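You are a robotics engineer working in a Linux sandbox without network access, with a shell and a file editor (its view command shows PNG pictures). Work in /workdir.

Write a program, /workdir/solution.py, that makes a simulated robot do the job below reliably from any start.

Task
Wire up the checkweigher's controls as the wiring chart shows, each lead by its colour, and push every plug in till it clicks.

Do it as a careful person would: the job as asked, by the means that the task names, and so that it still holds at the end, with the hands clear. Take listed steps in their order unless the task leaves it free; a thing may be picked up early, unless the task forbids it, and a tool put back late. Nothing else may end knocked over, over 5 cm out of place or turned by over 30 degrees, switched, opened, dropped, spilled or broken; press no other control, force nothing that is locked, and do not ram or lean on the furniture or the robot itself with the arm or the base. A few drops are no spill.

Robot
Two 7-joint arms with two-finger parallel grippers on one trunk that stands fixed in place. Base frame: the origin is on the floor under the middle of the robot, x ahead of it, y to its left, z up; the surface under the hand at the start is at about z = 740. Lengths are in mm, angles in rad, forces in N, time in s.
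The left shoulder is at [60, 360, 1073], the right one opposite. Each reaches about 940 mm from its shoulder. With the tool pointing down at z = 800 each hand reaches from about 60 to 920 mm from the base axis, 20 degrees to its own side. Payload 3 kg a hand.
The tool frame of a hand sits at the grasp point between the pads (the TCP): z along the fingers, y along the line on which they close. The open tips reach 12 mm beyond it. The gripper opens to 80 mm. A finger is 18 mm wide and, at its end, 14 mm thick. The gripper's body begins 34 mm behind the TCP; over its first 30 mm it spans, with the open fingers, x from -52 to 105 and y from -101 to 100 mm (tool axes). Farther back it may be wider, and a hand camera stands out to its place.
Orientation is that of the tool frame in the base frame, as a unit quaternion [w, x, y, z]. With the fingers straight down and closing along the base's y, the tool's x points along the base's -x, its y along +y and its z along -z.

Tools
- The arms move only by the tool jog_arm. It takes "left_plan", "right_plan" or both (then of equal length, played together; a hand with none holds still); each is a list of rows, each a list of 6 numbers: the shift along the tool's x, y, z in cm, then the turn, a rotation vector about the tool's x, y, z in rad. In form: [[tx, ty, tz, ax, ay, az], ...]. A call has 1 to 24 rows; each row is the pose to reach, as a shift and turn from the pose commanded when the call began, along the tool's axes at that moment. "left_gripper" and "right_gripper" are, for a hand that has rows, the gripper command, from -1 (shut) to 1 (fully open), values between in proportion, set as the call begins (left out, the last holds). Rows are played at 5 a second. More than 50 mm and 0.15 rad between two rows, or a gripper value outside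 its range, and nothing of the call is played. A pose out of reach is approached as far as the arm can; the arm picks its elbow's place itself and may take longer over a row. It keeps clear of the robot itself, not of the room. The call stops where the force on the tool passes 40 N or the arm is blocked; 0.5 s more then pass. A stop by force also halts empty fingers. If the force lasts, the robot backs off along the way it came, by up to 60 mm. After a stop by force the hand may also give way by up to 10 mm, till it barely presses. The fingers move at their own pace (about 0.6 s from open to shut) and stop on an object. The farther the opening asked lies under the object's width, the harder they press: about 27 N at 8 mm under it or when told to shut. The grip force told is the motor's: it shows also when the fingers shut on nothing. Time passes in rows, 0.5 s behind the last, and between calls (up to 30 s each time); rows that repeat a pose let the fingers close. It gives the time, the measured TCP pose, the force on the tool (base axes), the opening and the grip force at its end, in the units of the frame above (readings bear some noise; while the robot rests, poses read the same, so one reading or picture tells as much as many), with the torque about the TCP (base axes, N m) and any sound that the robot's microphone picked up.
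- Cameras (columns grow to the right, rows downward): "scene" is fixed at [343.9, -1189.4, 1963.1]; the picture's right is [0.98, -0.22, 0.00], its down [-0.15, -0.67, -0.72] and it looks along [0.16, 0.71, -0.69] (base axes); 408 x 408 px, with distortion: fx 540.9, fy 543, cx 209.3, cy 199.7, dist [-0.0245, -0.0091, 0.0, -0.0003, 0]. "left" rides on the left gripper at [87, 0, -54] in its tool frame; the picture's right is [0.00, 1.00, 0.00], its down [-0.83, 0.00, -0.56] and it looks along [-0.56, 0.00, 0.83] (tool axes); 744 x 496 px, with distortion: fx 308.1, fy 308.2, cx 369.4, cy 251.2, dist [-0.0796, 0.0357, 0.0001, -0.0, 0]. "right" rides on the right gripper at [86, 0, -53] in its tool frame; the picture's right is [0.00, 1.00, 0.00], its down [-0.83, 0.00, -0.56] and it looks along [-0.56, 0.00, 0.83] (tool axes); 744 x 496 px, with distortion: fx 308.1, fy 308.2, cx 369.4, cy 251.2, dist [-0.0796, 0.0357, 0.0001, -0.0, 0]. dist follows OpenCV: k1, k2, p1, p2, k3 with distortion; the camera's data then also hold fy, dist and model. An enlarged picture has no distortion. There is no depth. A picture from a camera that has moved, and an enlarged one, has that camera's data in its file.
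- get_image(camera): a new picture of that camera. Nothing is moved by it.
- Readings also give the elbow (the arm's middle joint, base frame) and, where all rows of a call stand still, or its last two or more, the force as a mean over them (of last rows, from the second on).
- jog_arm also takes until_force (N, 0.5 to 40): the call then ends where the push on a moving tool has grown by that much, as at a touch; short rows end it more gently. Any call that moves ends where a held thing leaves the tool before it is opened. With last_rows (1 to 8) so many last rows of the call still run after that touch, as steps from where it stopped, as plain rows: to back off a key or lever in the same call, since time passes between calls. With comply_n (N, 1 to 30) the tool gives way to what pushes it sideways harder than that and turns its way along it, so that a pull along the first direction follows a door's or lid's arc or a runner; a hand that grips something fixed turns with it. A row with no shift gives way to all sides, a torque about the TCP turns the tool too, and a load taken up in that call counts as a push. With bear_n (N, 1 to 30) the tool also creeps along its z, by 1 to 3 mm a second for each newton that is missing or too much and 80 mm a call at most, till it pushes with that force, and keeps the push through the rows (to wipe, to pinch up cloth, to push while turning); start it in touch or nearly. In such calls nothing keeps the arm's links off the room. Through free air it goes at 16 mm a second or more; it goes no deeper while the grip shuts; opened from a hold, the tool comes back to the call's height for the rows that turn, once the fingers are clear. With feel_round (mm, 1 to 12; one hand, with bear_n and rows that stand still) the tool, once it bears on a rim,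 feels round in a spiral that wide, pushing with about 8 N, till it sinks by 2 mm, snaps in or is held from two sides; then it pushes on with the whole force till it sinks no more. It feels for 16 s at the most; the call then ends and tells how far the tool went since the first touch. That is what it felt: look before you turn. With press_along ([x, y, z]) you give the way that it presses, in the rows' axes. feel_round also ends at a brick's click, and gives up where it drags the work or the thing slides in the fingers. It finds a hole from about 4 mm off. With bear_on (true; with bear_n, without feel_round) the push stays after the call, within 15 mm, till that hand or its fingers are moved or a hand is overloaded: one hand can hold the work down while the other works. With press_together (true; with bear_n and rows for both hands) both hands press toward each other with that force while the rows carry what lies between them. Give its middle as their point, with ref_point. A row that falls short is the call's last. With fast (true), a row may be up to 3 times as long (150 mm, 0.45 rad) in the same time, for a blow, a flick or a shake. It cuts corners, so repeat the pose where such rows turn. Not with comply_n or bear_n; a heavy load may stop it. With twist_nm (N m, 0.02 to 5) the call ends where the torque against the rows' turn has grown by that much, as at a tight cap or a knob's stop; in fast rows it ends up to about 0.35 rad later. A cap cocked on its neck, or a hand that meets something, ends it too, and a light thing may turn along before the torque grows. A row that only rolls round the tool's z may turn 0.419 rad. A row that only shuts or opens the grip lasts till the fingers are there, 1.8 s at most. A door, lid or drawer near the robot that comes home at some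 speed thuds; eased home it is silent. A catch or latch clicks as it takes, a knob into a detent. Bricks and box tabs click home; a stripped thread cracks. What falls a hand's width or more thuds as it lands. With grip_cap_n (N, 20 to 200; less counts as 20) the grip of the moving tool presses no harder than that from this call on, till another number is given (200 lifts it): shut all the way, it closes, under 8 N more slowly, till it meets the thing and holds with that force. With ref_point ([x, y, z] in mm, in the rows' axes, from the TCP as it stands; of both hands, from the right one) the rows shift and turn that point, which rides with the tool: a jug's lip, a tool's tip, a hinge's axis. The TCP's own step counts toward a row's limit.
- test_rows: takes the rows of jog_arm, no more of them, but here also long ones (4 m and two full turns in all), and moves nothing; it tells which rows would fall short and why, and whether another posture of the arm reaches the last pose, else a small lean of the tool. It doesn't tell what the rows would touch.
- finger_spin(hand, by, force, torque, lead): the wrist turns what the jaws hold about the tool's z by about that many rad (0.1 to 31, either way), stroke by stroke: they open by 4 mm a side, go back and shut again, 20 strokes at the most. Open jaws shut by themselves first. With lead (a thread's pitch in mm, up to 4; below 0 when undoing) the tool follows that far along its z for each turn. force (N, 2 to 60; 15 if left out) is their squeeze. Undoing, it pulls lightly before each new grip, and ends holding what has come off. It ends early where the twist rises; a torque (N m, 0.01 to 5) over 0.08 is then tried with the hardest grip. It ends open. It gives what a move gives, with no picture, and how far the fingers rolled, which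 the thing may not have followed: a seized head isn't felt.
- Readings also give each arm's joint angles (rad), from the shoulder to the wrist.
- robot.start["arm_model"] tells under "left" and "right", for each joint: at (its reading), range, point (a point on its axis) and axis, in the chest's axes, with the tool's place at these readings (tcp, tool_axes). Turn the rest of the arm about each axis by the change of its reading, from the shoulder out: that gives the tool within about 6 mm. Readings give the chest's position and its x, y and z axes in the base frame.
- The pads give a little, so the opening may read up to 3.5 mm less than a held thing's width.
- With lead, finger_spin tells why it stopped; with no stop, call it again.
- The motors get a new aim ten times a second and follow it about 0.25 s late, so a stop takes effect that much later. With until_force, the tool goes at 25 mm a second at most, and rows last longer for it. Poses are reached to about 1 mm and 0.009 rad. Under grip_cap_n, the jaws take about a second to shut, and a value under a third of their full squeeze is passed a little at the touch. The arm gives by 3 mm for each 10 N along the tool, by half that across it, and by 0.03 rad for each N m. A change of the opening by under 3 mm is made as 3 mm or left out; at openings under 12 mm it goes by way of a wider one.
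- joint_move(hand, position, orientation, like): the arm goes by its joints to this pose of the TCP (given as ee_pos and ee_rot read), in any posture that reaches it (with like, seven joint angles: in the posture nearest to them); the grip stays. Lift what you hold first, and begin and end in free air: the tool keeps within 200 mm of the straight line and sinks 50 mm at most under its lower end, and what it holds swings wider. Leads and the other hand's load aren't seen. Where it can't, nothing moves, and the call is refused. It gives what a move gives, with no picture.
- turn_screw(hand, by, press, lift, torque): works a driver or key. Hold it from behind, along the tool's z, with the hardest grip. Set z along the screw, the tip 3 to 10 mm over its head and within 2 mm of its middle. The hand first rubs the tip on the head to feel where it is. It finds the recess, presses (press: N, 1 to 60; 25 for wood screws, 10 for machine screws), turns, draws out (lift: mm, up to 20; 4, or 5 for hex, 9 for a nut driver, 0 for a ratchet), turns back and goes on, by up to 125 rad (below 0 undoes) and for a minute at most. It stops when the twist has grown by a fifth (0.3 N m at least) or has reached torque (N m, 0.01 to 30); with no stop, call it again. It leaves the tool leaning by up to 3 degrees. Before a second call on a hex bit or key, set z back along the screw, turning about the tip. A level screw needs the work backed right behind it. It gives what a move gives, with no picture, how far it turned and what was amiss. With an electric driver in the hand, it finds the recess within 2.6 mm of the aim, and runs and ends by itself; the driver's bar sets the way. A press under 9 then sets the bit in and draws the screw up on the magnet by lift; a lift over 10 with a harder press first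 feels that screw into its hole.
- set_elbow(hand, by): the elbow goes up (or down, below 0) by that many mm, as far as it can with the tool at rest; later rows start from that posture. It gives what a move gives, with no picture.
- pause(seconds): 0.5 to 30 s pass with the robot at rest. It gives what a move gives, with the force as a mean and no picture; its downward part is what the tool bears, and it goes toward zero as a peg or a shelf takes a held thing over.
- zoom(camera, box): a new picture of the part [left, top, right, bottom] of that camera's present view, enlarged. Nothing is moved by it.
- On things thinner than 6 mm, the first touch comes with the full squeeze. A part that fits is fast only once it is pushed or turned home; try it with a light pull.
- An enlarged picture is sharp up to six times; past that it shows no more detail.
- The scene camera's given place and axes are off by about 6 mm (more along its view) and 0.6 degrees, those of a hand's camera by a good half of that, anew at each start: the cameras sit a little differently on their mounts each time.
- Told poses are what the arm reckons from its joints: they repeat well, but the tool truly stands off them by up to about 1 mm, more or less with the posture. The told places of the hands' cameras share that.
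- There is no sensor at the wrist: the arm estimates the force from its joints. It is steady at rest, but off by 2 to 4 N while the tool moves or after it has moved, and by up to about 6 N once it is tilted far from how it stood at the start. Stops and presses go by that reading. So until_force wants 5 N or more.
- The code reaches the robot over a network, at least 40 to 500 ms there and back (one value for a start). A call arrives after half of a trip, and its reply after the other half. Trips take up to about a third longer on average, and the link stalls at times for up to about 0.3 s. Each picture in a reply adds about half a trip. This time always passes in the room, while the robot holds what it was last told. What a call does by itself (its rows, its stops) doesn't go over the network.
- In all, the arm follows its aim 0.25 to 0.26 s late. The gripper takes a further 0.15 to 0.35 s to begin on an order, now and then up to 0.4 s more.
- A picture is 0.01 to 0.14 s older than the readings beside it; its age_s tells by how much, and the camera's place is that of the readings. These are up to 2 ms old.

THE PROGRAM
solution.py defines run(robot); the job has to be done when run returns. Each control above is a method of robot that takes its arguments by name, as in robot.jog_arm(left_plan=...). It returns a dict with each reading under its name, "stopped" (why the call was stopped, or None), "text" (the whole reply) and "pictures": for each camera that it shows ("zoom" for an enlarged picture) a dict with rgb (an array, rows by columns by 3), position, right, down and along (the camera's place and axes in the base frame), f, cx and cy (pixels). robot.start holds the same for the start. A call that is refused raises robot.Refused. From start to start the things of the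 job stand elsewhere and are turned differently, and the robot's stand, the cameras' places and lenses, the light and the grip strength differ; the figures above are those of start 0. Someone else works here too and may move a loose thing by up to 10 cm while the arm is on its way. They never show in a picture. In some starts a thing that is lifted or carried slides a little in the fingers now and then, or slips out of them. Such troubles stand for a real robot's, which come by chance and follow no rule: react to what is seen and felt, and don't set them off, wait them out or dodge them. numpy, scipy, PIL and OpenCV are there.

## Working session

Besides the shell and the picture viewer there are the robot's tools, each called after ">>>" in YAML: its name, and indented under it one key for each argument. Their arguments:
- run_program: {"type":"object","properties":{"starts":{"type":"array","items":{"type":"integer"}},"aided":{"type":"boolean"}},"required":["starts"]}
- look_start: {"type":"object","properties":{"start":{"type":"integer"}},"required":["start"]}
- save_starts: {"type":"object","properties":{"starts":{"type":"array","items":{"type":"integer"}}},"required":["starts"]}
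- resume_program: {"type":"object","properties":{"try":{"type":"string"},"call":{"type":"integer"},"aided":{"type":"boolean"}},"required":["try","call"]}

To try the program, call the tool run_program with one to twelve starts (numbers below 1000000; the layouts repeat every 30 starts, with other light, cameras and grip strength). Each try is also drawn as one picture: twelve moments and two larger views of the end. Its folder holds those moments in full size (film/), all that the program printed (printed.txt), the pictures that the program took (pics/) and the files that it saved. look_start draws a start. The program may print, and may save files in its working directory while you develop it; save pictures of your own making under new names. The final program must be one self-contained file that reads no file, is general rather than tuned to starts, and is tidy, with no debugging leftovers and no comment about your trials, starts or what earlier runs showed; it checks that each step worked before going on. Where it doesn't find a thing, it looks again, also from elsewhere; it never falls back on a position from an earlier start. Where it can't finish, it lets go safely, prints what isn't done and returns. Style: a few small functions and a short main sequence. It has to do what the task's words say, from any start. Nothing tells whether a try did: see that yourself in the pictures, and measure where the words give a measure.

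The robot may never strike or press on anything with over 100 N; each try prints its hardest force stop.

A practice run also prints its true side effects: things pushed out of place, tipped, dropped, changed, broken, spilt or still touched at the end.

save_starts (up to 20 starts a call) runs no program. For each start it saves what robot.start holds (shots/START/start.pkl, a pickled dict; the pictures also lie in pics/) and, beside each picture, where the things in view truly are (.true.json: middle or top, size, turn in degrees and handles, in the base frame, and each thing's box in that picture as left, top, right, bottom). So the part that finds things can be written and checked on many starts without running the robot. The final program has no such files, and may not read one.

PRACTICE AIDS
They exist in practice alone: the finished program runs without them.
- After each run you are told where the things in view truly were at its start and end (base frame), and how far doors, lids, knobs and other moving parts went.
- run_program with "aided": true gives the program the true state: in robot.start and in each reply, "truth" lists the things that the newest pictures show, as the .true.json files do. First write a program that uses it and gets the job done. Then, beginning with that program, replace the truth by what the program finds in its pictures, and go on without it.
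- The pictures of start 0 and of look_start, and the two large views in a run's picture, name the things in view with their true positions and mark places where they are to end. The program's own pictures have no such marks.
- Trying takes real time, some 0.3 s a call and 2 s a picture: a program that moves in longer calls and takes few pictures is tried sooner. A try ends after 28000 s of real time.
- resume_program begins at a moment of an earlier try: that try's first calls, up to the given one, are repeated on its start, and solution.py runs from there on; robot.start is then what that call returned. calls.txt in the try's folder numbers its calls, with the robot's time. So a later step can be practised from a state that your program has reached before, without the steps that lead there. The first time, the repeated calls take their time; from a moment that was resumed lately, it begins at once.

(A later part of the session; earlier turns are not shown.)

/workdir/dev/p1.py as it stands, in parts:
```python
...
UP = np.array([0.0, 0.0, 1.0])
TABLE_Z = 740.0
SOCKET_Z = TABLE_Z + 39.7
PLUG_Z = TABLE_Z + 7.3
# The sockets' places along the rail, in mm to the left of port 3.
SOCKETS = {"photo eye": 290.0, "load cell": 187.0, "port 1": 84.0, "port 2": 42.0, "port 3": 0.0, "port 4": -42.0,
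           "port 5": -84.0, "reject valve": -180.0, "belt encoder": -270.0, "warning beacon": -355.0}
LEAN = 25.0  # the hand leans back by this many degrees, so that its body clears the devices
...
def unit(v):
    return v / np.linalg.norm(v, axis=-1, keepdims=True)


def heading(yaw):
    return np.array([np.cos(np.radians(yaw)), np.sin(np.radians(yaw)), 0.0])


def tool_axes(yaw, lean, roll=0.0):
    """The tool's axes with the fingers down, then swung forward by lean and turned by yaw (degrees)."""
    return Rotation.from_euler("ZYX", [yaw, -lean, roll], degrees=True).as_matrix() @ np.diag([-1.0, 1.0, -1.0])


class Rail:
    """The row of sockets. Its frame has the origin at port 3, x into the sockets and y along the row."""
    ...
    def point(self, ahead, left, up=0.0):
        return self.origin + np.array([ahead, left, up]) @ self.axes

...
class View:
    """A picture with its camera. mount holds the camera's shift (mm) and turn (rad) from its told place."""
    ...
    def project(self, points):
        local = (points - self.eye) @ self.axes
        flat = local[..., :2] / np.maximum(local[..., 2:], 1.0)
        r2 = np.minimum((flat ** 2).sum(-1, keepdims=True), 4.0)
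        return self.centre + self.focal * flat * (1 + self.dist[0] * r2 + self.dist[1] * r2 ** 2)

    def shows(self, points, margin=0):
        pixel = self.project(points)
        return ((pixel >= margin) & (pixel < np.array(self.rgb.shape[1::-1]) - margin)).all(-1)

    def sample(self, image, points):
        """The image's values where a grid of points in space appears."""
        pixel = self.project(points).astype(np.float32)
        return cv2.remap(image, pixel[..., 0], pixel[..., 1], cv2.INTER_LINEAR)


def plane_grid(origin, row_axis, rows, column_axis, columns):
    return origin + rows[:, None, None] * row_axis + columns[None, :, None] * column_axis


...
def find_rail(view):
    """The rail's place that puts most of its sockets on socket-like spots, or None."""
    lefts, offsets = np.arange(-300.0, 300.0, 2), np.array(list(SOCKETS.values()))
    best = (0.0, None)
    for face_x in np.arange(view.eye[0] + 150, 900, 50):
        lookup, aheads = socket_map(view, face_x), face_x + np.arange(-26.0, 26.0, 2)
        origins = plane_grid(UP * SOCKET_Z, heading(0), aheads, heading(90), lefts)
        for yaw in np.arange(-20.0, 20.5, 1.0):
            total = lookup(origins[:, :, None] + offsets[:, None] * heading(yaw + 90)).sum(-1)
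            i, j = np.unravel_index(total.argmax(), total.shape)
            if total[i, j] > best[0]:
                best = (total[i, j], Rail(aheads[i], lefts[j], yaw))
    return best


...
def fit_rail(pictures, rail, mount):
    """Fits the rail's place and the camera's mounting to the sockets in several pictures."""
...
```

```bash
cd /workdir && sed -i 's/"photo eye": 290.0, "load cell": 187.0/"photo eye": 285.0, "load cell": 185.0/' dev/p1.py && cat > dev/p2.py <<'EOF'


# ---------------------------------------------------------------- finding the plugs

HUES = {"red": (0, 9), "yellow": (45, 12), "green": (130, 35), "blue": (222, 25)}  # middle and half width, degrees
BODY_RADIUS, BODY_HALF, NUT_FRONT, PIN_TIP = 6.6, 11.2, 20.0, 29.0  # mm, from the middle of the coloured body
FINGER_ROW = 330  # the fingers fill a hand camera's picture from this row on


def ramp(value, low, high):
    return np.clip((value - low) / (high - low), 0, 1)


def colour_masks(rgb, grey):
    """Soft masks of the four bright lead colours; grey is how a neutral surface looks."""
    hsv = cv2.cvtColor((rgb / grey).astype(np.float32), cv2.COLOR_RGB2HSV)
    vivid = ramp(hsv[..., 1], 0.25, 0.55) * ramp(hsv[..., 2], 0.08, 0.2)
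    return {colour: vivid * ramp(np.abs((hsv[..., 0] - hue + 180) % 360 - 180), width + 6, width)
            for colour, (hue, width) in HUES.items()}


class TableMap:
    """The table in front of the rail as one view shows it: a 1 mm grid at a given height, with a mask per colour."""
    AHEAD, LEFT = np.arange(-520.0, 0.0), np.arange(-700.0, 650.0)

    def __init__(self, view, rail, height=PLUG_Z):
        self.view, self.rail, self.height = view, rail, height
        grid = plane_grid(rail.point(0, 0, height - SOCKET_Z), rail.axes[0], self.AHEAD, rail.axes[1], self.LEFT)
        self.seen = view.shows(grid, 2) & (view.project(grid)[..., 1] < FINGER_ROW)
        self.rgb = view.sample(view.rgb, grid)
        rgb = self.rgb.astype(np.float32)
        pale = self.seen & (rgb.min(2) > 0.65 * rgb.max(2))
        grey = np.median(rgb[pale], axis=0) if pale.any() else np.full(3, 160.0)
        self.masks = colour_masks(rgb, grey)
        value = (rgb / grey).max(2).astype(np.float32)
        around = cv2.morphologyEx(cv2.blur(value * self.seen, (5, 5)), cv2.MORPH_CLOSE, np.ones((31, 31)))
        self.masks["black"] = ramp(value / (around + 0.01), 0.68, 0.45) * (1 - np.clip(sum(self.masks.values()), 0, 1))
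        self.masks = {colour: (mask * self.seen).astype(np.float32) for colour, mask in self.masks.items()}

    def values(self, image, points):
        """The map's values where the camera sees these points."""
        eye = self.view.eye
        local = self.rail.local(eye + (points - eye) * (self.height - eye[2]) / (points[..., 2:] - eye[2]))
        return map_coordinates(image, [local[..., 0] - self.AHEAD[0], local[..., 1] - self.LEFT[0]], order=1)

    def plug_score(self, colour, centres, yaw):
        """How well a plug with its body's middle at centres covers the colour's mask and leaves its edges free."""
        axis, sight = heading(yaw), unit(centres.mean(0) - self.view.eye)
        across = unit(np.cross(axis, sight))
        stretch = abs(axis @ sight) / np.linalg.norm(np.cross(axis, sight))
        end = BODY_HALF + 4.5 * stretch
        zones = [(1.0, np.linspace(1.5 - end, end - 1.5, 7), [-4.8, -2, 2, 4.8]),
                 (0.5, -end - np.array([3, 6, 9, 12]), [-1, 1]),
                 (-0.7, np.linspace(-9, 9, 5), [-8.5, 8.5]),
                 (-0.5, -end - np.array([2, 4, 7, 10]), [-6, 6]),
                 (-0.5, end + np.array([2, 5, 12, 16]), [-4, 0, 4])]
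        score = 0
        for weight, along, beside in zones:
            spots = plane_grid(np.zeros(3), axis, along, across, np.array(beside, float)).reshape(-1, 3)
            score = score + weight * self.values(self.masks[colour], centres[:, None] + spots).mean(1)
        return score / 1.5

    def plugs(self, colour):
        """The plugs of this colour, best first."""
        disc = (np.hypot(*np.mgrid[-5:6, -5:6]) <= 5).astype(np.float32)
        thick = cv2.filter2D(self.masks[colour], -1, disc / disc.sum())
        thick = cv2.GaussianBlur(thick, (0, 0), 2)
        peaks = np.argwhere((thick > 0.6) & (thick == cv2.dilate(thick, np.ones((11, 11)))))
        steps = np.arange(-8.0, 9, 2)
        nearby = plane_grid(np.zeros(3), heading(0), steps, heading(90), steps).reshape(-1, 3)
        found = []
        for i, j in peaks[np.argsort(self.AHEAD[peaks[:, 0]] > -50, kind="stable")][:25]:
            spots = self.rail.point(self.AHEAD[i], self.LEFT[j], self.height - SOCKET_Z) + nearby
            yaws = np.arange(-180, 180, 12)
            scores = np.array([self.plug_score(colour, spots, yaw) for yaw in yaws])
            a, b = np.unravel_index(scores.argmax(), scores.shape)
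            if scores[a, b] < 0.35:
                continue
            first = np.array([*spots[b, :2], yaws[a]])
            fit = minimize(lambda p: -self.plug_score(colour, np.array([[p[0], p[1], self.height]]), p[2])[0], first,
                           method="Nelder-Mead", options={"initial_simplex": first + np.r_[[[0, 0, 0]], np.diag([2, 2, 6])],
                                                          "xatol": 0.1, "fatol": 1e-3})
            found.append(Plug(colour, np.array([*fit.x[:2], self.height]), (fit.x[2] + 180) % 360 - 180, -fit.fun))
        kept = []
        for plug in sorted(found, key=lambda p: -p.score):
            if plug.score > 0.45 and all(np.linalg.norm(plug.centre - other.centre) > 13 for other in kept):
                kept.append(plug)
        return kept


class Plug:
    def __init__(self, colour, centre, yaw, score):
        self.colour, self.centre, self.yaw, self.score = colour, centre, yaw, score
EOF
cat > dev/t2.py <<'EOF'
import sys,time,pickle,json
exec(open('dev/p1.py').read()+open('dev/p2.py').read())
np.set_printoptions(precision=1,suppress=True,linewidth=200)
RAIL={0:(760,30),1:(710,-20),2:(710,-20),3:(710,-70),4:(660,-20),5:(760,80),6:(660,80),7:(710,-70),8:(710,30),9:(710,30),10:(760,30),11:(660,-20),12:(660,-20),13:(710,-20),14:(710,-70),15:(710,30),16:(760,130),17:(760,80),18:(760,130),19:(760,80)}
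import collections
st=collections.defaultdict(list); t0=time.time()
for s in range(20):
    d=pickle.load(open(f'shots/{s}/start.pkl','rb'))
    for c in ['left','right']:
        T=[t for t in json.load(open(f'shots/{s}/pics/000_{c}.true.json'))['things'] if 'plug' in t['name']]
        m=TableMap(View(d['pictures'][c]),Rail(*RAIL[s],0))
        for col in m.masks:
            ps=m.plugs(col); used=set()
            for t in T:
                if not t['name'].startswith(col): continue
                cen=np.array(t['centre'])-3.7*heading(t['yaw']+90)
                if not m.view.shows(cen,25) or m.view.project(cen)[1]>310: continue
                e=[np.linalg.norm(p.centre-cen) for p in ps]
                if e and min(e)<16:
                    p=ps[int(np.argmin(e))]; used.add(id(p)); st[col].append((p.score,min(e),abs((p.yaw-t['yaw']-90+180)%360-180)))
                    if st[col][-1][2]>12: print('yaw',s,c,col,p.centre,p.yaw,t['yaw']+90,p.score)
                else: print('miss',s,c,col,cen,m.view.project(cen))
            for p in ps:
                if id(p) not in used and min([np.linalg.norm(p.centre-t['centre']) for t in T if t['name'].startswith(col)]+[99])>20: print('extra',s,c,col,m.rail.local(p.centre),round(p.yaw),round(p.score,2))
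for k,v in st.items(): print(k,len(v),np.percentile(v,[0,10,50,90,100],axis=0).T.round(2).tolist())
print(time.time()-t0)
EOF
python3 dev/t2.py > v/log.txt; grep -c extra v/log.txt; grep -v extra v/log.txt; grep extra v/log.txt | head -40
```

```text
415
yaw 5 left black [ 646.5 -171.   747.3] 31.958312176763343 14.0 0.6538378000259399
yaw 9 left black [ 562.2 -223.   747.3] -144.285767069191 20.0 0.629705548286438
yaw 16 left black [549.2 -83.4 747.3] 7.119678382510472 -9.0 0.6553100943565369
red 75 [[0.91, 0.99, 1.0, 1.0, 1.0], [0.86, 1.82, 3.85, 6.69, 10.31], [0.02, 0.08, 0.69, 2.09, 5.74]]
yellow 47 [[0.82, 0.91, 0.96, 0.99, 1.0], [0.68, 1.29, 4.12, 8.14, 10.24], [0.01, 0.05, 0.51, 1.47, 2.85]]
green 74 [[0.65, 0.88, 0.93, 0.97, 0.99], [0.53, 1.63, 4.28, 7.21, 13.33], [0.04, 0.18, 0.69, 1.85, 5.82]]
blue 79 [[0.96, 0.99, 1.0, 1.0, 1.0], [0.57, 1.87, 4.16, 6.95, 9.92], [0.03, 0.13, 0.52, 1.35, 2.98]]
black 48 [[0.61, 0.65, 0.87, 0.96, 0.99], [1.41, 2.46, 4.76, 7.67, 12.67], [0.04, 0.18, 0.98, 7.6, 164.29]]
34.84804725646973
extra 0 left red [-149.9 -116.1  -32.4] 157 0.56
extra 0 left red [-184.6 -195.3  -32.4] 158 0.56
extra 0 left red [-169.3 -197.7  -32.4] 156 0.56
extra 0 left red [-230.7 -200.7  -32.4] -169 0.53
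extra 0 left black [  -7.  -230.7  -32.4] -3 0.67
extra 0 left black [-103.5 -203.6  -32.4] -18 0.62
extra 0 left black [ -93.6 -118.8  -32.4] -12 0.58
extra 0 left black [-96.7  23.9 -32.4] -165 0.58
extra 0 left black [-126.3 -202.2  -32.4] -167 0.58
extra 0 left black [-118.4 -118.7  -32.4] -169 0.57
extra 0 left black [-38.8 147.  -32.4] -100 0.55
extra 0 left black [ -6.9 187.5 -32.4] 98 0.55
extra 0 left black [-38.8 213.  -32.4] 100 0.54
extra 0 left black [  -5.5 -311.8  -32.4] 19 0.52
extra 0 left black [ -4.3 173.4 -32.4] -94 0.51
extra 0 left black [-80.  -53.1 -32.4] 7 0.51
extra 0 right yellow [-323.2  156.4  -32.4] -166 0.63
extra 0 right yellow [-233.7  271.2  -32.4] -172 0.61
extra 0 right yellow [-287.6  159.   -32.4] 2 0.59
extra 0 right yellow [-250.4  184.2  -32.4] 35 0.58
extra 0 right yellow [-234.   189.9  -32.4] -177 0.57
extra 0 right blue [-117.4   25.8  -32.4] 168 0.56
extra 0 right black [-140.3 -368.4  -32.4] -170 0.6
extra 0 right black [-35.9 115.9 -32.4] -100 0.59
extra 0 right black [-29.2 309.  -32.4] 83 0.58
extra 0 right black [-36.7 213.6 -32.4] 101 0.58
extra 0 right black [ -24.9 -310.   -32.4] 76 0.56
extra 0 right black [-36.5 288.5 -32.4] -101 0.55
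extra 0 right black [ -34.5 -243.3  -32.4] -101 0.54
extra 1 left red [-162.1 -187.5  -32.4] 166 0.54
extra 1 left red [-188.6 -188.4  -32.4] 167 0.54
extra 1 left red [-186.2 -104.3  -32.4] 168 0.53
extra 1 left red [-211.1 -190.1  -32.4] 169 0.52
extra 1 left yellow [ -0.1 270.4 -32.4] -81 0.58
extra 1 left yellow [-139.1  225.2  -32.4] -171 0.57
extra 1 left yellow [-183.   209.   -32.4] -168 0.57
extra 1 left black [  -3.9 -232.7  -32.4] -1 0.64
extra 1 left black [ -8.5 229.2 -32.4] -106 0.54
extra 1 left black [  -3.7 -323.3  -32.4] 0 0.52
extra 1 left black [-106.5 -175.8  -32.4] 4 0.46
```

```bash
cd /workdir && python3 - <<'EOF'
s=open('dev/p1.py').read()
s=s.replace("    return best\n","    return best[1] if best[0] > 2.0 else None\n")
open('dev/p1.py','w').write(s)
s=open('dev/p2.py').read()
s=s.replace("""        zones = [(1.0, np.linspace(1.5 - end, end - 1.5, 7), [-4.8, -2, 2, 4.8]),
                 (0.5, -end - np.array([3, 6, 9, 12]), [-1, 1]),
                 (-0.7, np.linspace(-9, 9, 5), [-8.5, 8.5]),
                 (-0.5, -end - np.array([2, 4, 7, 10]), [-6, 6]),
                 (-0.5, end + np.array([2, 5, 12, 16]), [-4, 0, 4])]
        score = 0
        for weight, along, beside in zones:
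            spots = plane_grid(np.zeros(3), axis, along, across, np.array(beside, float)).reshape(-1, 3)
            score = score + weight * self.values(self.masks[colour], centres[:, None] + spots).mean(1)
        return score / 1.5
""","""
        def cover(along, beside):
            spots = plane_grid(np.zeros(3), axis, np.array(along), across, np.array(beside)).reshape(-1, 3)
            return self.values(self.masks[colour], centres[:, None] + spots).mean(1)

        body = cover(np.linspace(1.5 - end, end - 1.5, 7), [-4.8, -3, 3, 4.8])
        tail = cover(-end - np.array([3, 6, 9, 12, 18, 24]), [-1, 1])
        flanks = cover(np.linspace(-9, 9, 5), [-8.5, 8.5])
        neck = cover(-end - np.array([2, 4, 7, 10]), [-6, 6])
        front = cover(end + np.array([2, 5, 12, 16]), [-4, 0, 4])
        return body ** 2 * (0.4 + 0.6 * tail) * (1 - 0.6 * flanks) * (1 - 0.6 * neck) * (1 - 0.6 * front)
""").replace("scores[a, b] < 0.35","scores[a, b] < 0.25").replace("plug.score > 0.45","plug.score > 0.35")
open('dev/p2.py','w').write(s)
EOF
cat > dev/p3.py <<'EOF'


# ---------------------------------------------------------------- the arms

class Arm:
    """One arm: the pose it was told (aim), what it last read, and its own calibration against the rail."""

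    def __init__(self, robot, side):
        self.robot, self.side, self.sign = robot, side, 1 if side == "left" else -1
        self.mount, self.rail, self.sounds = np.zeros(6), None, ""
        self.note(robot.start)
        self.aim, self.aim_axes = self.position, self.axes

    def note(self, reply):
        w, x, y, z = reply[self.side + "_ee_rot"]
        self.position, self.axes = np.array(reply[self.side + "_ee_pos"]), Rotation.from_quat([x, y, z, w]).as_matrix()
        self.width, self.force = reply[self.side + "_width"], np.array(reply[self.side + "_wrist_force"])
        self.sounds += " ".join(line for line in reply["text"].splitlines() if line.startswith("heard"))

    def move(self, *poses, opening=None, step=40.0, rest=0, **options):
        """Goes in straight lines through the poses (position, axes); returns why it stopped early, or None."""
        path, (position, axes) = [], (self.aim, self.aim_axes)
        for goal, goal_axes in poses:
            turn = Rotation.from_matrix(axes.T @ goal_axes).as_rotvec()
            count = int(max(np.linalg.norm(goal - position) / step, np.linalg.norm(turn) / 0.13)) + 1
            path += [(position + (goal - position) * k / count, axes @ Rotation.from_rotvec(turn * k / count).as_matrix())
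                     for k in range(1, count + 1)]
            position, axes = goal, goal_axes
        path += [(position, axes)] * rest
        if opening is not None:
            options[self.side + "_gripper"] = opening / 40 - 1
        for first in range(0, len(path), 24):
            part = path[first:first + 24]
            options[self.side + "_plan"] = [
                np.r_[(p - self.aim) @ self.aim_axes / 10, Rotation.from_matrix(self.aim_axes.T @ a).as_rotvec()].tolist()
                for p, a in part]
            reply = self.robot.jog_arm(**options)
            self.note(reply)
            if reply["stopped"]:
                self.aim, self.aim_axes = self.position, self.axes
                return reply["stopped"]
            self.aim, self.aim_axes = part[-1]
        return None

    def shift(self, by, **options):
        return self.move((self.aim + by, self.aim_axes), **options)

    def look(self):
        reply = self.robot.get_image(camera=self.side)
        self.note(reply)
        return View(reply["pictures"][self.side], self.mount)

    def look_at_fingers(self):
        reply = self.robot.zoom(camera=self.side, box=[290, 316, 450, 436])
        self.note(reply)
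        return View(reply["pictures"]["zoom"], self.mount)

    def park(self):
        self.move((np.array([*self.aim[:2], max(self.aim[2], TABLE_Z + 160)]), self.aim_axes),
                  (np.array([480.0, 480.0 * self.sign, TABLE_Z + 280]), tool_axes(0, 0)))


def locate_rail(arm):
    arm.move((np.array([500.0, 60.0 * arm.sign, TABLE_Z + 170]), tool_axes(0, 18)))
    return find_rail(arm.look())


def calibrate(arm, rail):
    """Looks at this arm's half of the rail from several sides, and fits rail and camera to what it sees."""
    inner, outer = (40, 230) if arm.side == "left" else (-60, -270)
    pictures = []
    for left, ahead, up, yaw, lean in [(inner, -70, 90, 35, 5), (inner, -90, 50, 0, LEAN),
                                       (outer, -90, 50, 0, LEAN), (outer, -70, 90, -35, 5)]:
        arm.move((rail.point(ahead, left, up), tool_axes(rail.yaw + yaw * arm.sign, lean)))
        pictures.append(arm.look().picture)
    arm.rail, arm.mount, count, miss = fit_rail(pictures, rail, arm.mount)
    print(arm.side, arm.rail.origin.round(2), round(arm.rail.yaw, 2), arm.mount.round(3), count, round(miss, 2))


def survey(arm, left):
    arm.move((arm.rail.point(-190, left, 150), tool_axes(arm.rail.yaw, 0)), opening=60)
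    return TableMap(arm.look(), arm.rail)


def pick(arm, plug):
    """Takes the plug by its body; returns where its pin's tip is in the tool frame, or None."""
    arm.move((plug.centre + 45 * heading(plug.yaw) + 105 * UP, tool_axes(plug.yaw, 0)), opening=40)
    table = TableMap(arm.look(), arm.rail)
    again = [p for p in table.plugs(plug.colour) if np.linalg.norm(p.centre - plug.centre) < 25]
    if not again:
        return None
    print("  close look", (again[0].centre - plug.centre).round(1), round(again[0].yaw - plug.yaw, 1), round(again[0].score, 2))
    plug = again[0]
    axes, grip = tool_axes(plug.yaw, LEAN), plug.centre - 2 * heading(plug.yaw)
    arm.move((grip + 60 * UP, axes), (grip + 20 * UP, axes), opening=23, step=25)
    error = (arm.position - arm.aim) * [1, 1, 0]
    arm.move((grip - error + 4 * UP, axes), step=4, until_force=6)
    arm.shift(np.zeros(3), opening=0, rest=2)
    print("  grasp", (arm.position - grip).round(1), arm.width, arm.force)
    if not 12 < arm.width < 15.5:
        arm.shift(np.zeros(3), opening=24, rest=2)
        arm.shift(70 * UP)
        return None
    tip = (plug.centre + PIN_TIP * heading(plug.yaw) - arm.position) @ arm.axes
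    return tip * [1, 0, 1]


def plug_in(arm, tip, name):
    rail, socket = arm.rail, arm.rail.socket(name)
    axes, into = tool_axes(rail.yaw, LEAN), rail.axes[0]
    touch = socket - axes @ tip
    high = TABLE_Z + 80
    above = touch - 25 * into
    arm.move((np.array([*arm.aim[:2], high]), arm.aim_axes), (np.array([*above[:2], high]), axes), step=20)
    arm.look_at_fingers()
    if not 12 < arm.width < 15.5:
        return False
    for left, up in [(0, 0), (0, 2), (0, -2), (2, 0), (-2, 0)]:
        offset = left * rail.axes[1] + up * UP
        arm.move((touch + offset - 16 * into, axes), (touch + offset - 5 * into, axes), step=10)
        error = arm.position + arm.axes @ tip - (socket + offset - 5 * into)
        arm.shift(-error + 1.5 * into, step=3)
        before = rail.local(arm.position + arm.axes @ tip)
        arm.sounds = ""
        stop = arm.shift(20 * into, step=3, rest=1)
        print("  push", error.round(1), before.round(1), rail.local(arm.position + arm.axes @ tip).round(1), arm.force, arm.width, arm.sounds, stop)
        if "snap" in arm.sounds:
            arm.shift(((arm.position - arm.aim) @ into + 1) * into, step=5)
            arm.look_at_fingers()
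            arm.shift(np.zeros(3), opening=25, rest=2)
            arm.shift(50 * UP - 8 * into, step=20)
            return True
        arm.shift(-22 * into, step=8)
    return False


JOB = [("left", "green", "load cell", "port 1"), ("left", "yellow", "photo eye", "port 2"),
       ("right", "blue", "port 4", "reject valve"), ("right", "red", "belt encoder", "port 3"),
       ("right", "black", "warning beacon", "port 5")]


def run(robot):
    arms = {side: Arm(robot, side) for side in ("left", "right")}
    arms["right"].park()
    rail = locate_rail(arms["left"])
    for side, arm in arms.items():
        calibrate(arm, rail)
        for _, colour, *names in [j for j in JOB if j[0] == side]:
            for k, name in enumerate(names):
                for attempt in range(2):
                    table = survey(arm, np.mean([SOCKETS[n] for n in names]))
                    plugs = [p for p in table.plugs(colour) if p.score > 0.5 and arm.rail.local(p.centre)[0] < -45][:2 - k]
                    print(colour, name, [(arm.rail.local(p.centre)[:2].round(), round(p.yaw), round(p.score, 2)) for p in plugs])
                    if not plugs:
                        break
                    outward = SOCKETS[name] - SOCKETS[names[1 - k]]
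                    plug = max(plugs, key=lambda p: p.centre[1] * outward)
                    tip = pick(arm, plug)
                    if tip is not None:
                        if not plug_in(arm, tip, name):
                            return
                        break
        survey(arm, 130 * arm.sign)
        arm.park()
EOF
cat > dev/rec.py <<'EOF'


_run = run


def run(robot):
    import pickle, traceback, time
    log = [("start", {}, robot.start)]

    class Rec:
        start, Refused = robot.start, robot.Refused

        def __getattr__(self, name):
            def call(**kw):
                r = getattr(robot, name)(**kw)
                log.append((name, dict(kw), r))
                heard = [l for l in r["text"].splitlines() if l.startswith("heard")]
                if (heard and heard != ["heard: snap"]) or (r.get("stopped") and "as much as was asked" not in r["stopped"]):
                    print("   !", len(log) - 1, heard, (r.get("stopped") or "")[:150])
                return r
            return call
    global NCALL
    NCALL = lambda: len(log) - 1
    try:
        _run(Rec())
    finally:
        pickle.dump(log, open("log.pkl", "wb"))
EOF
cat > dev/mk.sh <<'EOF'
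cd /workdir && cat dev/p1.py dev/p2.py dev/p3.py dev/rec.py > solution.py && python3 -c "import ast;ast.parse(open('solution.py').read())"
EOF
sh dev/mk.sh; df -h /workdir | tail -1
```

```text
/dev/vda        252G  1.6G   80G   2% /
```

>>> run_program:
  starts: [0]
  aided: true

```text
start 0: the program crashed; ended at 6 s after 3 calls; force stops 0; side effects: none; picture: runs/007_start0/film.png
truly, at the start (base frame, mm): green lead middle [502.0, 148.0, 743.0]; green plug middle [630.0, 181.0, 747.0], turned -96.0 degrees; green plug middle [622.0, 98.0, 747.0], turned -95.0 degrees; yellow lead middle [476.0, 249.0, 743.0]; yellow plug middle [585.0, 320.0, 747.0], turned -75.0 degrees; yellow plug middle [607.0, 239.0, 747.0], turned -80.0 degrees; red lead middle [530.0, -123.0, 743.0]; red plug middle [658.0, -93.0, 747.0], turned -95.0 degrees; red plug middle [650.0, -177.0, 747.0], turned -95.0 degrees; blue lead middle [558.0, 15.0, 743.0]; blue plug middle [684.0, 51.0, 747.0], turned -93.0 degrees; blue plug middle [680.0, -33.0, 747.0], turned -93.0 degrees; black lead middle [534.0, -332.0, 743.0]; black plug middle [638.0, -251.0, 747.0], turned -71.0 degrees; black plug middle [666.0, -330.0, 747.0], turned -71.0 degrees
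truly, at the end (base frame, mm): green lead middle [502.0, 148.0, 743.0]; green plug middle [630.0, 181.0, 747.0], turned -96.0 degrees; green plug middle [622.0, 98.0, 747.0], turned -95.0 degrees; yellow lead middle [476.0, 249.0, 743.0]; yellow plug middle [585.0, 320.0, 747.0], turned -75.0 degrees; yellow plug middle [607.0, 239.0, 747.0], turned -80.0 degrees; red lead middle [530.0, -123.0, 743.0]; red plug middle [658.0, -93.0, 747.0], turned -95.0 degrees; red plug middle [650.0, -177.0, 747.0], turned -95.0 degrees; blue lead middle [558.0, 15.0, 743.0]; blue plug middle [684.0, 51.0, 747.0], turned -93.0 degrees; blue plug middle [680.0, -33.0, 747.0], turned -93.0 degrees; black lead middle [534.0, -332.0, 743.0]; black plug middle [638.0, -251.0, 747.0], turned -71.0 degrees; black plug middle [666.0, -330.0, 747.0], turned -71.0 degrees
Traceback (most recent call last):
  File "solution.py", line 443, in run
    _run(Rec())
    ~~~~^^^^^^^
  File "solution.py", line 399, in run
    rail = locate_rail(arms["left"])
  File "solution.py", line 319, in locate_rail
    return find_rail(arm.look())
                     ~~~~~~~~^^
  File "solution.py", line 304, in look
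    self.note(reply)
    ~~~~~~~~~^^^^^^^
  File "solution.py", line 269, in note
    w, x, y, z = reply[self.side + "_ee_rot"]
                 ~~~~~^^^^^^^^^^^^^^^^^^^^^^^
KeyError: 'left_ee_rot'
```

```bash
cd /workdir; cat $(ls -d runs/* | tail -1)/printed.txt
```

```text
Traceback (most recent call last):
  File "solution.py", line 443, in run
    _run(Rec())
    ~~~~^^^^^^^
  File "solution.py", line 399, in run
    rail = locate_rail(arms["left"])
  File "solution.py", line 319, in locate_rail
    return find_rail(arm.look())
                     ~~~~~~~~^^
  File "solution.py", line 304, in look
    self.note(reply)
    ~~~~~~~~~^^^^^^^
  File "solution.py", line 269, in note
    w, x, y, z = reply[self.side + "_ee_rot"]
                 ~~~~~^^^^^^^^^^^^^^^^^^^^^^^
KeyError: 'left_ee_rot'
```

```bash
cd /workdir && python3 - <<'EOF'
s=open('dev/p3.py').read()
s=s.replace("""        self.note(reply)
        return View""","""        return View""")
open('dev/p3.py','w').write(s)
import pickle
l=pickle.load(open('runs/007_start0/log.pkl','rb')); print(l[-1][2].keys(), repr(l[-1][2]['text']))
EOF
sh dev/mk.sh
```

```text
dict_keys(['stopped', 'text', 'taken', 'truth', 'pictures']) 'taken'
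```

>>> run_program:
  starts: [0]
  aided: true

```text
start 0: the program ran to its end; ended at 302 s after 171 calls; force stops 2, the hardest at 40 N; side effects: none; picture: runs/008_start0/film.png
truly, at the start (base frame, mm): green lead middle [502.0, 148.0, 743.0]; green plug middle [630.0, 181.0, 747.0], turned -96.0 degrees; green plug middle [622.0, 98.0, 747.0], turned -95.0 degrees; yellow lead middle [476.0, 249.0, 743.0]; yellow plug middle [585.0, 320.0, 747.0], turned -75.0 degrees; yellow plug middle [607.0, 239.0, 747.0], turned -80.0 degrees; red lead middle [530.0, -123.0, 743.0]; red plug middle [658.0, -93.0, 747.0], turned -95.0 degrees; red plug middle [650.0, -177.0, 747.0], turned -95.0 degrees; blue lead middle [558.0, 15.0, 743.0]; blue plug middle [684.0, 51.0, 747.0], turned -93.0 degrees; blue plug middle [680.0, -33.0, 747.0], turned -93.0 degrees; black lead middle [534.0, -332.0, 743.0]; black plug middle [638.0, -251.0, 747.0], turned -71.0 degrees; black plug middle [666.0, -330.0, 747.0], turned -71.0 degrees
truly, at the end (base frame, mm): green lead middle [630.0, 141.0, 776.0]; green plug middle [743.0, 215.0, 781.0], turned -89.0 degrees; green plug middle [745.0, 114.0, 780.0], turned -90.0 degrees; yellow lead middle [635.0, 195.0, 758.0]; yellow plug middle [745.0, 315.0, 780.0], turned -90.0 degrees; yellow plug middle [744.0, 72.0, 779.0], turned -90.0 degrees; red lead middle [641.0, -105.0, 761.0]; red plug middle [745.0, 30.0, 780.0], turned -90.0 degrees; red plug middle [745.0, -240.0, 780.0], turned -90.0 degrees; blue lead middle [624.0, -79.0, 759.0]; blue plug middle [745.0, -12.0, 780.0], turned -90.0 degrees; blue plug middle [745.0, -150.0, 780.0], turned -90.0 degrees; black lead middle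 [604.0, -332.0, 752.0]; black plug middle [745.0, -325.0, 780.0], turned -89.0 degrees; black plug middle [703.0, -345.0, 747.0], turned -71.0 degrees
rd: snap None
green port 1 [(array([-133.,   58.]), -34, np.float64(0.94))]
  close look [ 0.3 -1.2  0. ] -1.0 0.95
  grasp [0.5 0.2 7.6] 13.5 [-1.8  0.1  2. ]
  push [-0.7  0.2  1.1] [-3.4 84.2 -0.1] [ 9.7 83.7  0.2] [-22.1   4.    6.7] 13.5 heard: snap None
yellow photo eye [(array([-178.,  288.]), 15, np.float64(0.98)), (array([-157.,  208.]), 12, np.float64(0.92))]
  close look [-1.   0.5  0. ] -1.0 1.0
   ! 49 [] stopped in row 5 (left hand): the force on the tool passed its limit at 40 N (the readings are from after the stop); the commanded pose is now the mea
  grasp [-0.3 -0.1  7.6] 13.7 [-0.7  0.8 -0.3]
  push [-0.4  0.4 -0.4] [-2.800e+00  2.849e+02  2.000e-01] [ 11.3 284.7  -0.7] [-21.   -3.7   2.9] 13.5 heard: snap None
yellow port 2 [(array([-125.,  183.]), -32, np.float64(0.53))]
  close look [ 0.2 -0.6  0. ] 0.4 0.47
  grasp [-0.4  0.2  7.7] 13.5 [-3.3  0.3  1.6]
  push [0.4 0.1 0.7] [-3.4 42.3 -0.4] [10.  41.8 -0. ] [-24.8   3.8   5.3] 13.7 heard: snap None
right [759.73  29.77 779.7 ] 0.05 [-2.510e-01 -4.083e+00 -8.731e+00 -1.000e-03 -6.000e-03  4.000e-03] 17 0.12
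blue port 4 [(array([-79.,  21.]), -1, np.float64(1.0)), (array([-83., -63.]), -3, np.float64(0.99))]
  close look [-0.5  0.6  0. ] -0.7 1.0
  grasp [ 0.6 -0.2  7.8] 13.7 [-1.   2.2  0.6]
  push [-0.3 -0.1 -0.4] [ -3.4 -42.6  -0.4] [ 10.1 -41.8  -0.2] [-23.2  -3.3   4.7] 13.7 heard: snap None
blue reject valve [(array([-67., -76.]), 7, np.float64(0.98))]
  close look [-1.2 -0.2  0. ] 0.3 1.0
  grasp [-0.1  0.6  7.8] 13.5 [-1.1  1.  -0.1]
  push [-0.6 -0.2 -0.1] [  -3.7 -181.    -0.5] [ 9.600e+00 -1.799e+02  1.000e-01] [-23.3  -0.2   4.7] 13.5 heard: snap None
red belt encoder [(array([-106., -123.]), -6, np.float64(0.99)), (array([-113., -206.]), -5, np.float64(0.98))]
  close look [-0.9 -0.1  0. ] 0.0 1.0
  grasp [-0.3  0.2  8.1] 13.7 [-1.6  1.6  0.4]
  push [ 0.3 -0.1 -0.4] [  -3.8 -270.2   -0.5] [   9.4 -270.1   -0.4] [-24.4   1.1   3.2] 13.7 heard: snap None
red port 3 [(array([-100., -118.]), 28, np.float64(0.99))]
  close look [-0.4 -0.1  0. ] 1.7 1.0
  grasp [-0.5  0.   7.8] 13.7 [-2.5  2.4  1.5]
  push [ 0.5 -0.4 -0.2] [-3.4  0.4  0.8] [10.1  0.1 -0.1] [-20.8  -5.6   4.6] 13.7 heard: snap None
black warning beacon [(array([-132., -278.]), 27, np.float64(0.51))]
  close look [ 1.7 -3.7  0. ] -4.6 0.56
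  grasp [ 0.  -0.8  8.1] 13.7 [-2.7  1.6  1.3]
  push [ 0.1  1.2 -0.7] [  -3.3 -355.     0.6] [   7.1 -355.    -1.2] [-31.5   1.8   5.5] 13.7 heard: snap None
black port 5 []
```

```bash
cd /workdir; cat $(ls -d runs/* | tail -1)/printed.txt
```

```text
left [760.45  30.26 779.7 ] 0.07 [ 1.938  0.391  1.962 -0.     0.002  0.002] 20 0.09
green load cell [(array([-135.,  152.]), -6, np.float64(0.97)), (array([-143.,   68.]), -6, np.float64(0.9))]
  close look [ 0.5 -0.1  0. ] -0.4 1.0
   ! 17 [] stopped in row 5 (left hand): the force on the tool passed its limit at 40 N (the readings are from after the stop); the commanded pose is now the mea
  grasp [-0.3 -0.2  7.9] 13.7 [-2.   1.1  1.4]
  push [-0.1  0.6 -0.2] [ -3.  185.1   0. ] [  9.7 184.6  -0.3] [-24.9   3.    5.7] 13.7 heard: snap None
green port 1 [(array([-133.,   58.]), -34, np.float64(0.94))]
  close look [ 0.3 -1.2  0. ] -1.0 0.95
  grasp [0.5 0.2 7.6] 13.5 [-1.8  0.1  2. ]
  push [-0.7  0.2  1.1] [-3.4 84.2 -0.1] [ 9.7 83.7  0.2] [-22.1   4.    6.7] 13.5 heard: snap None
yellow photo eye [(array([-178.,  288.]), 15, np.float64(0.98)), (array([-157.,  208.]), 12, np.float64(0.92))]
  close look [-1.   0.5  0. ] -1.0 1.0
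   ! 49 [] stopped in row 5 (left hand): the force on the tool passed its limit at 40 N (the readings are from after the stop); the commanded pose is now the mea
  grasp [-0.3 -0.1  7.6] 13.7 [-0.7  0.8 -0.3]
  push [-0.4  0.4 -0.4] [-2.800e+00  2.849e+02  2.000e-01] [ 11.3 284.7  -0.7] [-21.   -3.7   2.9] 13.5 heard: snap None
yellow port 2 [(array([-125.,  183.]), -32, np.float64(0.53))]
  close look [ 0.2 -0.6  0. ] 0.4 0.47
  grasp [-0.4  0.2  7.7] 13.5 [-3.3  0.3  1.6]
  push [0.4 0.1 0.7] [-3.4 42.3 -0.4] [10.  41.8 -0. ] [-24.8   3.8   5.3] 13.7 heard: snap None
right [759.73  29.77 779.7 ] 0.05 [-2.510e-01 -4.083e+00 -8.731e+00 -1.000e-03 -6.000e-03  4.000e-03] 17 0.12
blue port 4 [(array([-79.,  21.]), -1, np.float64(1.0)), (array([-83., -63.]), -3, np.float64(0.99))]
  close look [-0.5  0.6  0. ] -0.7 1.0
  grasp [ 0.6 -0.2  7.8] 13.7 [-1.   2.2  0.6]
  push [-0.3 -0.1 -0.4] [ -3.4 -42.6  -0.4] [ 10.1 -41.8  -0.2] [-23.2  -3.3   4.7] 13.7 heard: snap None
blue reject valve [(array([-67., -76.]), 7, np.float64(0.98))]
  close look [-1.2 -0.2  0. ] 0.3 1.0
  grasp [-0.1  0.6  7.8] 13.5 [-1.1  1.  -0.1]
  push [-0.6 -0.2 -0.1] [  -3.7 -181.    -0.5] [ 9.600e+00 -1.799e+02  1.000e-01] [-23.3  -0.2   4.7] 13.5 heard: snap None
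red belt encoder [(array([-106., -123.]), -6, np.float64(0.99)), (array([-113., -206.]), -5, np.float64(0.98))]
  close look [-0.9 -0.1  0. ] 0.0 1.0
  grasp [-0.3  0.2  8.1] 13.7 [-1.6  1.6  0.4]
  push [ 0.3 -0.1 -0.4] [  -3.8 -270.2   -0.5] [   9.4 -270.1   -0.4] [-24.4   1.1   3.2] 13.7 heard: snap None
red port 3 [(array([-100., -118.]), 28, np.float64(0.99))]
  close look [-0.4 -0.1  0. ] 1.7 1.0
  grasp [-0.5  0.   7.8] 13.7 [-2.5  2.4  1.5]
  push [ 0.5 -0.4 -0.2] [-3.4  0.4  0.8] [10.1  0.1 -0.1] [-20.8  -5.6   4.6] 13.7 heard: snap None
black warning beacon [(array([-132., -278.]), 27, np.float64(0.51))]
  close look [ 1.7 -3.7  0. ] -4.6 0.56
  grasp [ 0.  -0.8  8.1] 13.7 [-2.7  1.6  1.3]
  push [ 0.1  1.2 -0.7] [  -3.3 -355.     0.6] [   7.1 -355.    -1.2] [-31.5   1.8   5.5] 13.7 heard: snap None
black port 5 []
```

View /workdir/runs/008_start0/film.png

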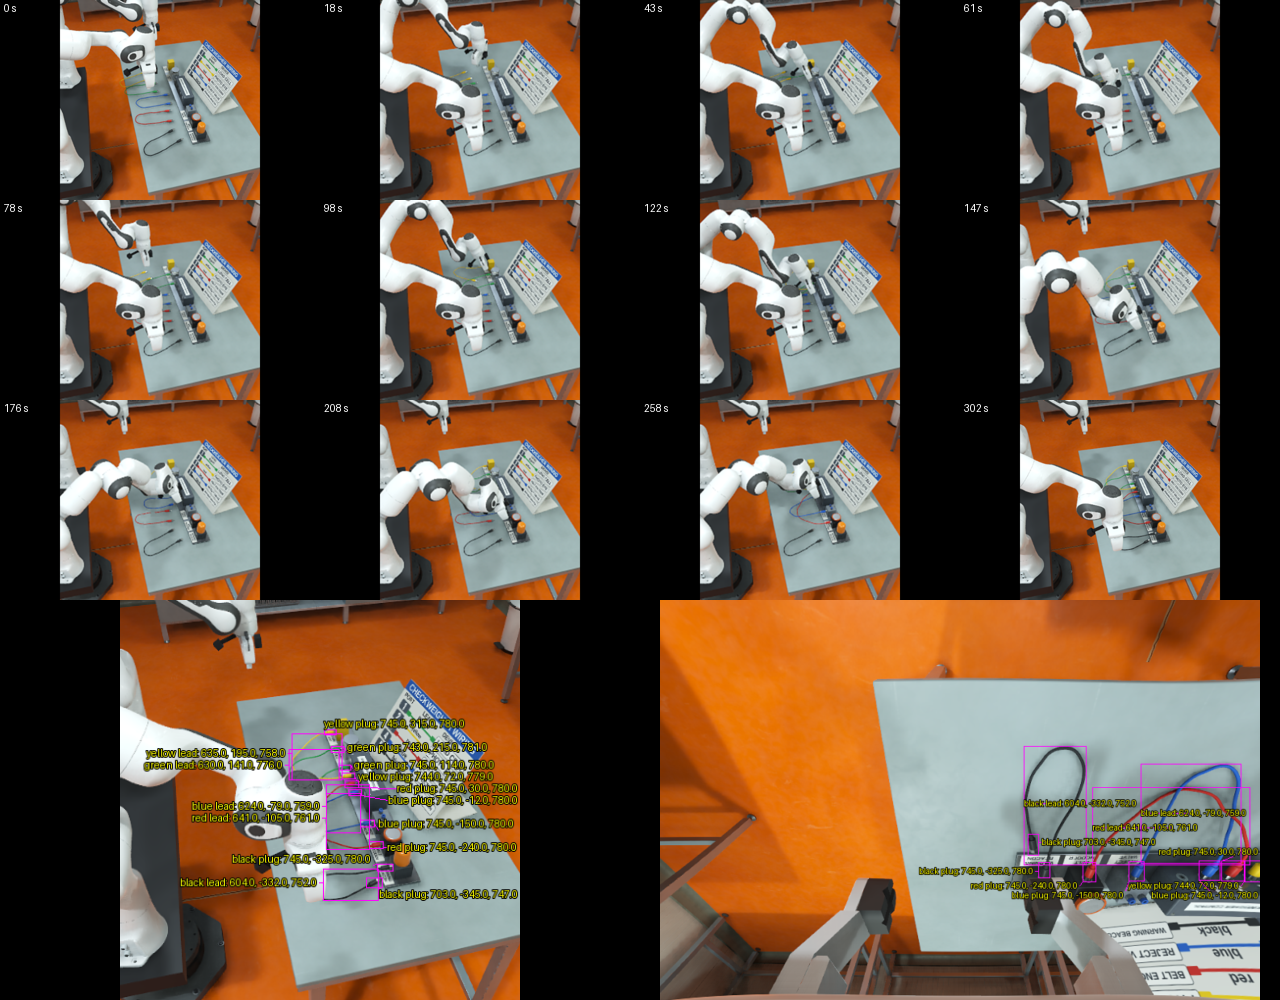

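```bash
cd /workdir && cat > dev/lg.py <<'EOF'
import pickle,sys,glob,numpy as np
def load(n): return pickle.load(open(glob.glob(f'/workdir/runs/{int(n):03d}_*')[0]+'/log.pkl','rb'))
if __name__=='__main__':
    l=load(sys.argv[1])
    for i in range(int(sys.argv[2]),int(sys.argv[3])+1):
        n,kw,r=l[i]
        s='left' if 'left_plan' in kw else 'right'
        if n=='jog_arm': print(i,len(kw[s+'_plan']),np.round(kw[s+'_plan'][-1],2),{k:v for k,v in kw.items() if 'plan' not in k},r[s+'_ee_pos'],r[s+'_ee_rot'],r[s+'_wrist_force'],r[s+'_width'],r[s+'_joint angles'],r['stopped'],[t for t in r['text'].splitlines() if not t.startswith(('left','right','chest','time','stopped'))])
        else: print(i,n,kw)
EOF
python3 dev/lg.py 8 15 19; python3 dev/lg.py 8 47 50
```

```text
15 get_image {'camera': 'left'}
16 6 [ 4.64 -0.    8.5   0.   -0.44  0.01] {'left_gripper': -0.42500000000000004} [623.9, 182.6, 767.9] [0.216, 0.057, 0.975, -0.013] [-2.4, -0.7, 1.4] 23.0 [0.48, 0.691, -0.333, 2.089, -1.243, -0.159, 1.421] None []
17 5 [ 0.69 -0.05  1.44  0.    0.    0.  ] {'until_force': 6} [623.4, 181.9, 755.2] [0.215, 0.058, 0.975, -0.013] [-2.4, 1.2, 2.3] 23.0 [0.552, 0.744, -0.408, 2.07, -1.229, -0.206, 1.45] stopped in row 5 (left hand): the force on the tool passed its limit at 40 N (the readings are from after the stop); the commanded pose is now the measured one ['stops so far: 1, the hardest at 40 N']
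18 3 [0. 0. 0. 0. 0. 0.] {'left_gripper': -1.0} [623.4, 181.9, 755.2] [0.215, 0.058, 0.975, -0.013] [-2.0, 1.1, 1.4] 13.7 [0.553, 0.744, -0.408, 2.07, -1.229, -0.208, 1.45] None ['stops so far: 1, the hardest at 40 N']
19 9 [-9.62  4.26 -2.68 -0.05 -0.   -0.11] {} [703.8, 215.7, 819.8] [0.216, -0.001, 0.976, -0.001] [-1.9, -0.2, 0.4] 13.7 [0.049, 0.639, 0.099, 1.984, -0.888, 0.14, 0.979] None ['stops so far: 1, the hardest at 40 N']
47 get_image {'camera': 'left'}
48 6 [ 4.78  0.08  8.5   0.   -0.44  0.02] {'left_gripper': -0.42500000000000004} [578.3, 317.8, 766.8] [0.216, -0.12, 0.969, 0.025] [-2.2, 0.3, -0.6] 23.4 [0.658, 0.67, -0.635, 2.435, -0.62, -0.333, 1.093] None ['stops so far: 1, the hardest at 40 N']
49 5 [0.57 0.05 1.5  0.   0.   0.  ] {'until_force': 6} [579.0, 318.5, 754.9] [0.216, -0.12, 0.969, 0.026] [-1.0, 0.8, 0.9] 23.4 [0.654, 0.712, -0.628, 2.419, -0.602, -0.354, 1.093] stopped in row 5 (left hand): the force on the tool passed its limit at 40 N (the readings are from after the stop); the commanded pose is now the measured one ['stops so far: 2, the hardest at 40 N']
50 3 [0. 0. 0. 0. 0. 0.] {'left_gripper': -1.0} [579.0, 318.4, 754.9] [0.216, -0.12, 0.969, 0.026] [-0.7, 0.8, -0.3] 13.7 [0.654, 0.712, -0.628, 2.419, -0.6, -0.356, 1.093] None ['stops so far: 2, the hardest at 40 N']
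```

```bash
cd /workdir && cat > dev/maps.py <<'EOF'
import sys; sys.path.insert(0,'dev')
from lg import *
exec(open('dev/p1.py').read()+open('dev/p2.py').read())
l=load(8)
last=None
for i,(n,kw,r) in enumerate(l):
    t=r.get('truth'); t=t['things'] if isinstance(t,dict) else t
    g=[(x['centre'],x['yaw'],x['tilt']) for x in t or [] if x['name']=='green plug' and x['centre'][1]>200]
    if g and g!=last: print(i,n,g); last=g
M={'left':np.array([1.938,0.391,1.962,0,0.002,0.002]),'right':np.array([-.25,-4.08,-8.73,-.001,-.006,.004])}
rail=Rail(760,30,0); ims=[]
idx=[i for i,(n,kw,r) in enumerate(l) if n=='get_image']
print(idx)
for i in [61,63,155,157,169]:
    if i not in idx: i=min(idx,key=lambda k:abs(k-i))
    c=l[i][1]['camera']; m=TableMap(View(l[i][2]['pictures'][c],M[c]),rail)
    y=int(m.rail.local(m.view.eye)[1]+700)
    sl=(slice(220,520),slice(y-170,y+170))
    a=np.vstack([m.rgb[sl][::-1,::-1],np.dstack([m.masks['black'][sl][::-1,::-1]*255]*3).astype(np.uint8)]); ims.append(a)
cv2.imwrite('v/a.png',np.hstack(ims)[...,::-1])
EOF
python3 dev/maps.py
```

```text
19 jog_arm [([710.0, 216.0, 812.0], -89.0, 90)]
21 jog_arm [([730.0, 216.0, 780.0], -89.0, 90)]
22 jog_arm [([732.0, 215.0, 780.0], -89.0, 90)]
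23 jog_arm [([745.0, 215.0, 780.0], -90.0, 90)]
67 jog_arm [([744.0, 211.0, 781.0], -80.0, 86)]
69 jog_arm [([744.0, 212.0, 781.0], -81.0, 87)]
71 jog_arm [([744.0, 212.0, 781.0], -80.0, 87)]
74 jog_arm [([744.0, 212.0, 781.0], -82.0, 88)]
76 jog_arm [([743.0, 215.0, 781.0], -89.0, 89)]
[3, 5, 7, 9, 11, 13, 15, 29, 31, 45, 47, 61, 63, 77, 80, 82, 84, 86, 88, 90, 104, 106, 120, 122, 136, 138, 152, 154, 168, 170]
```

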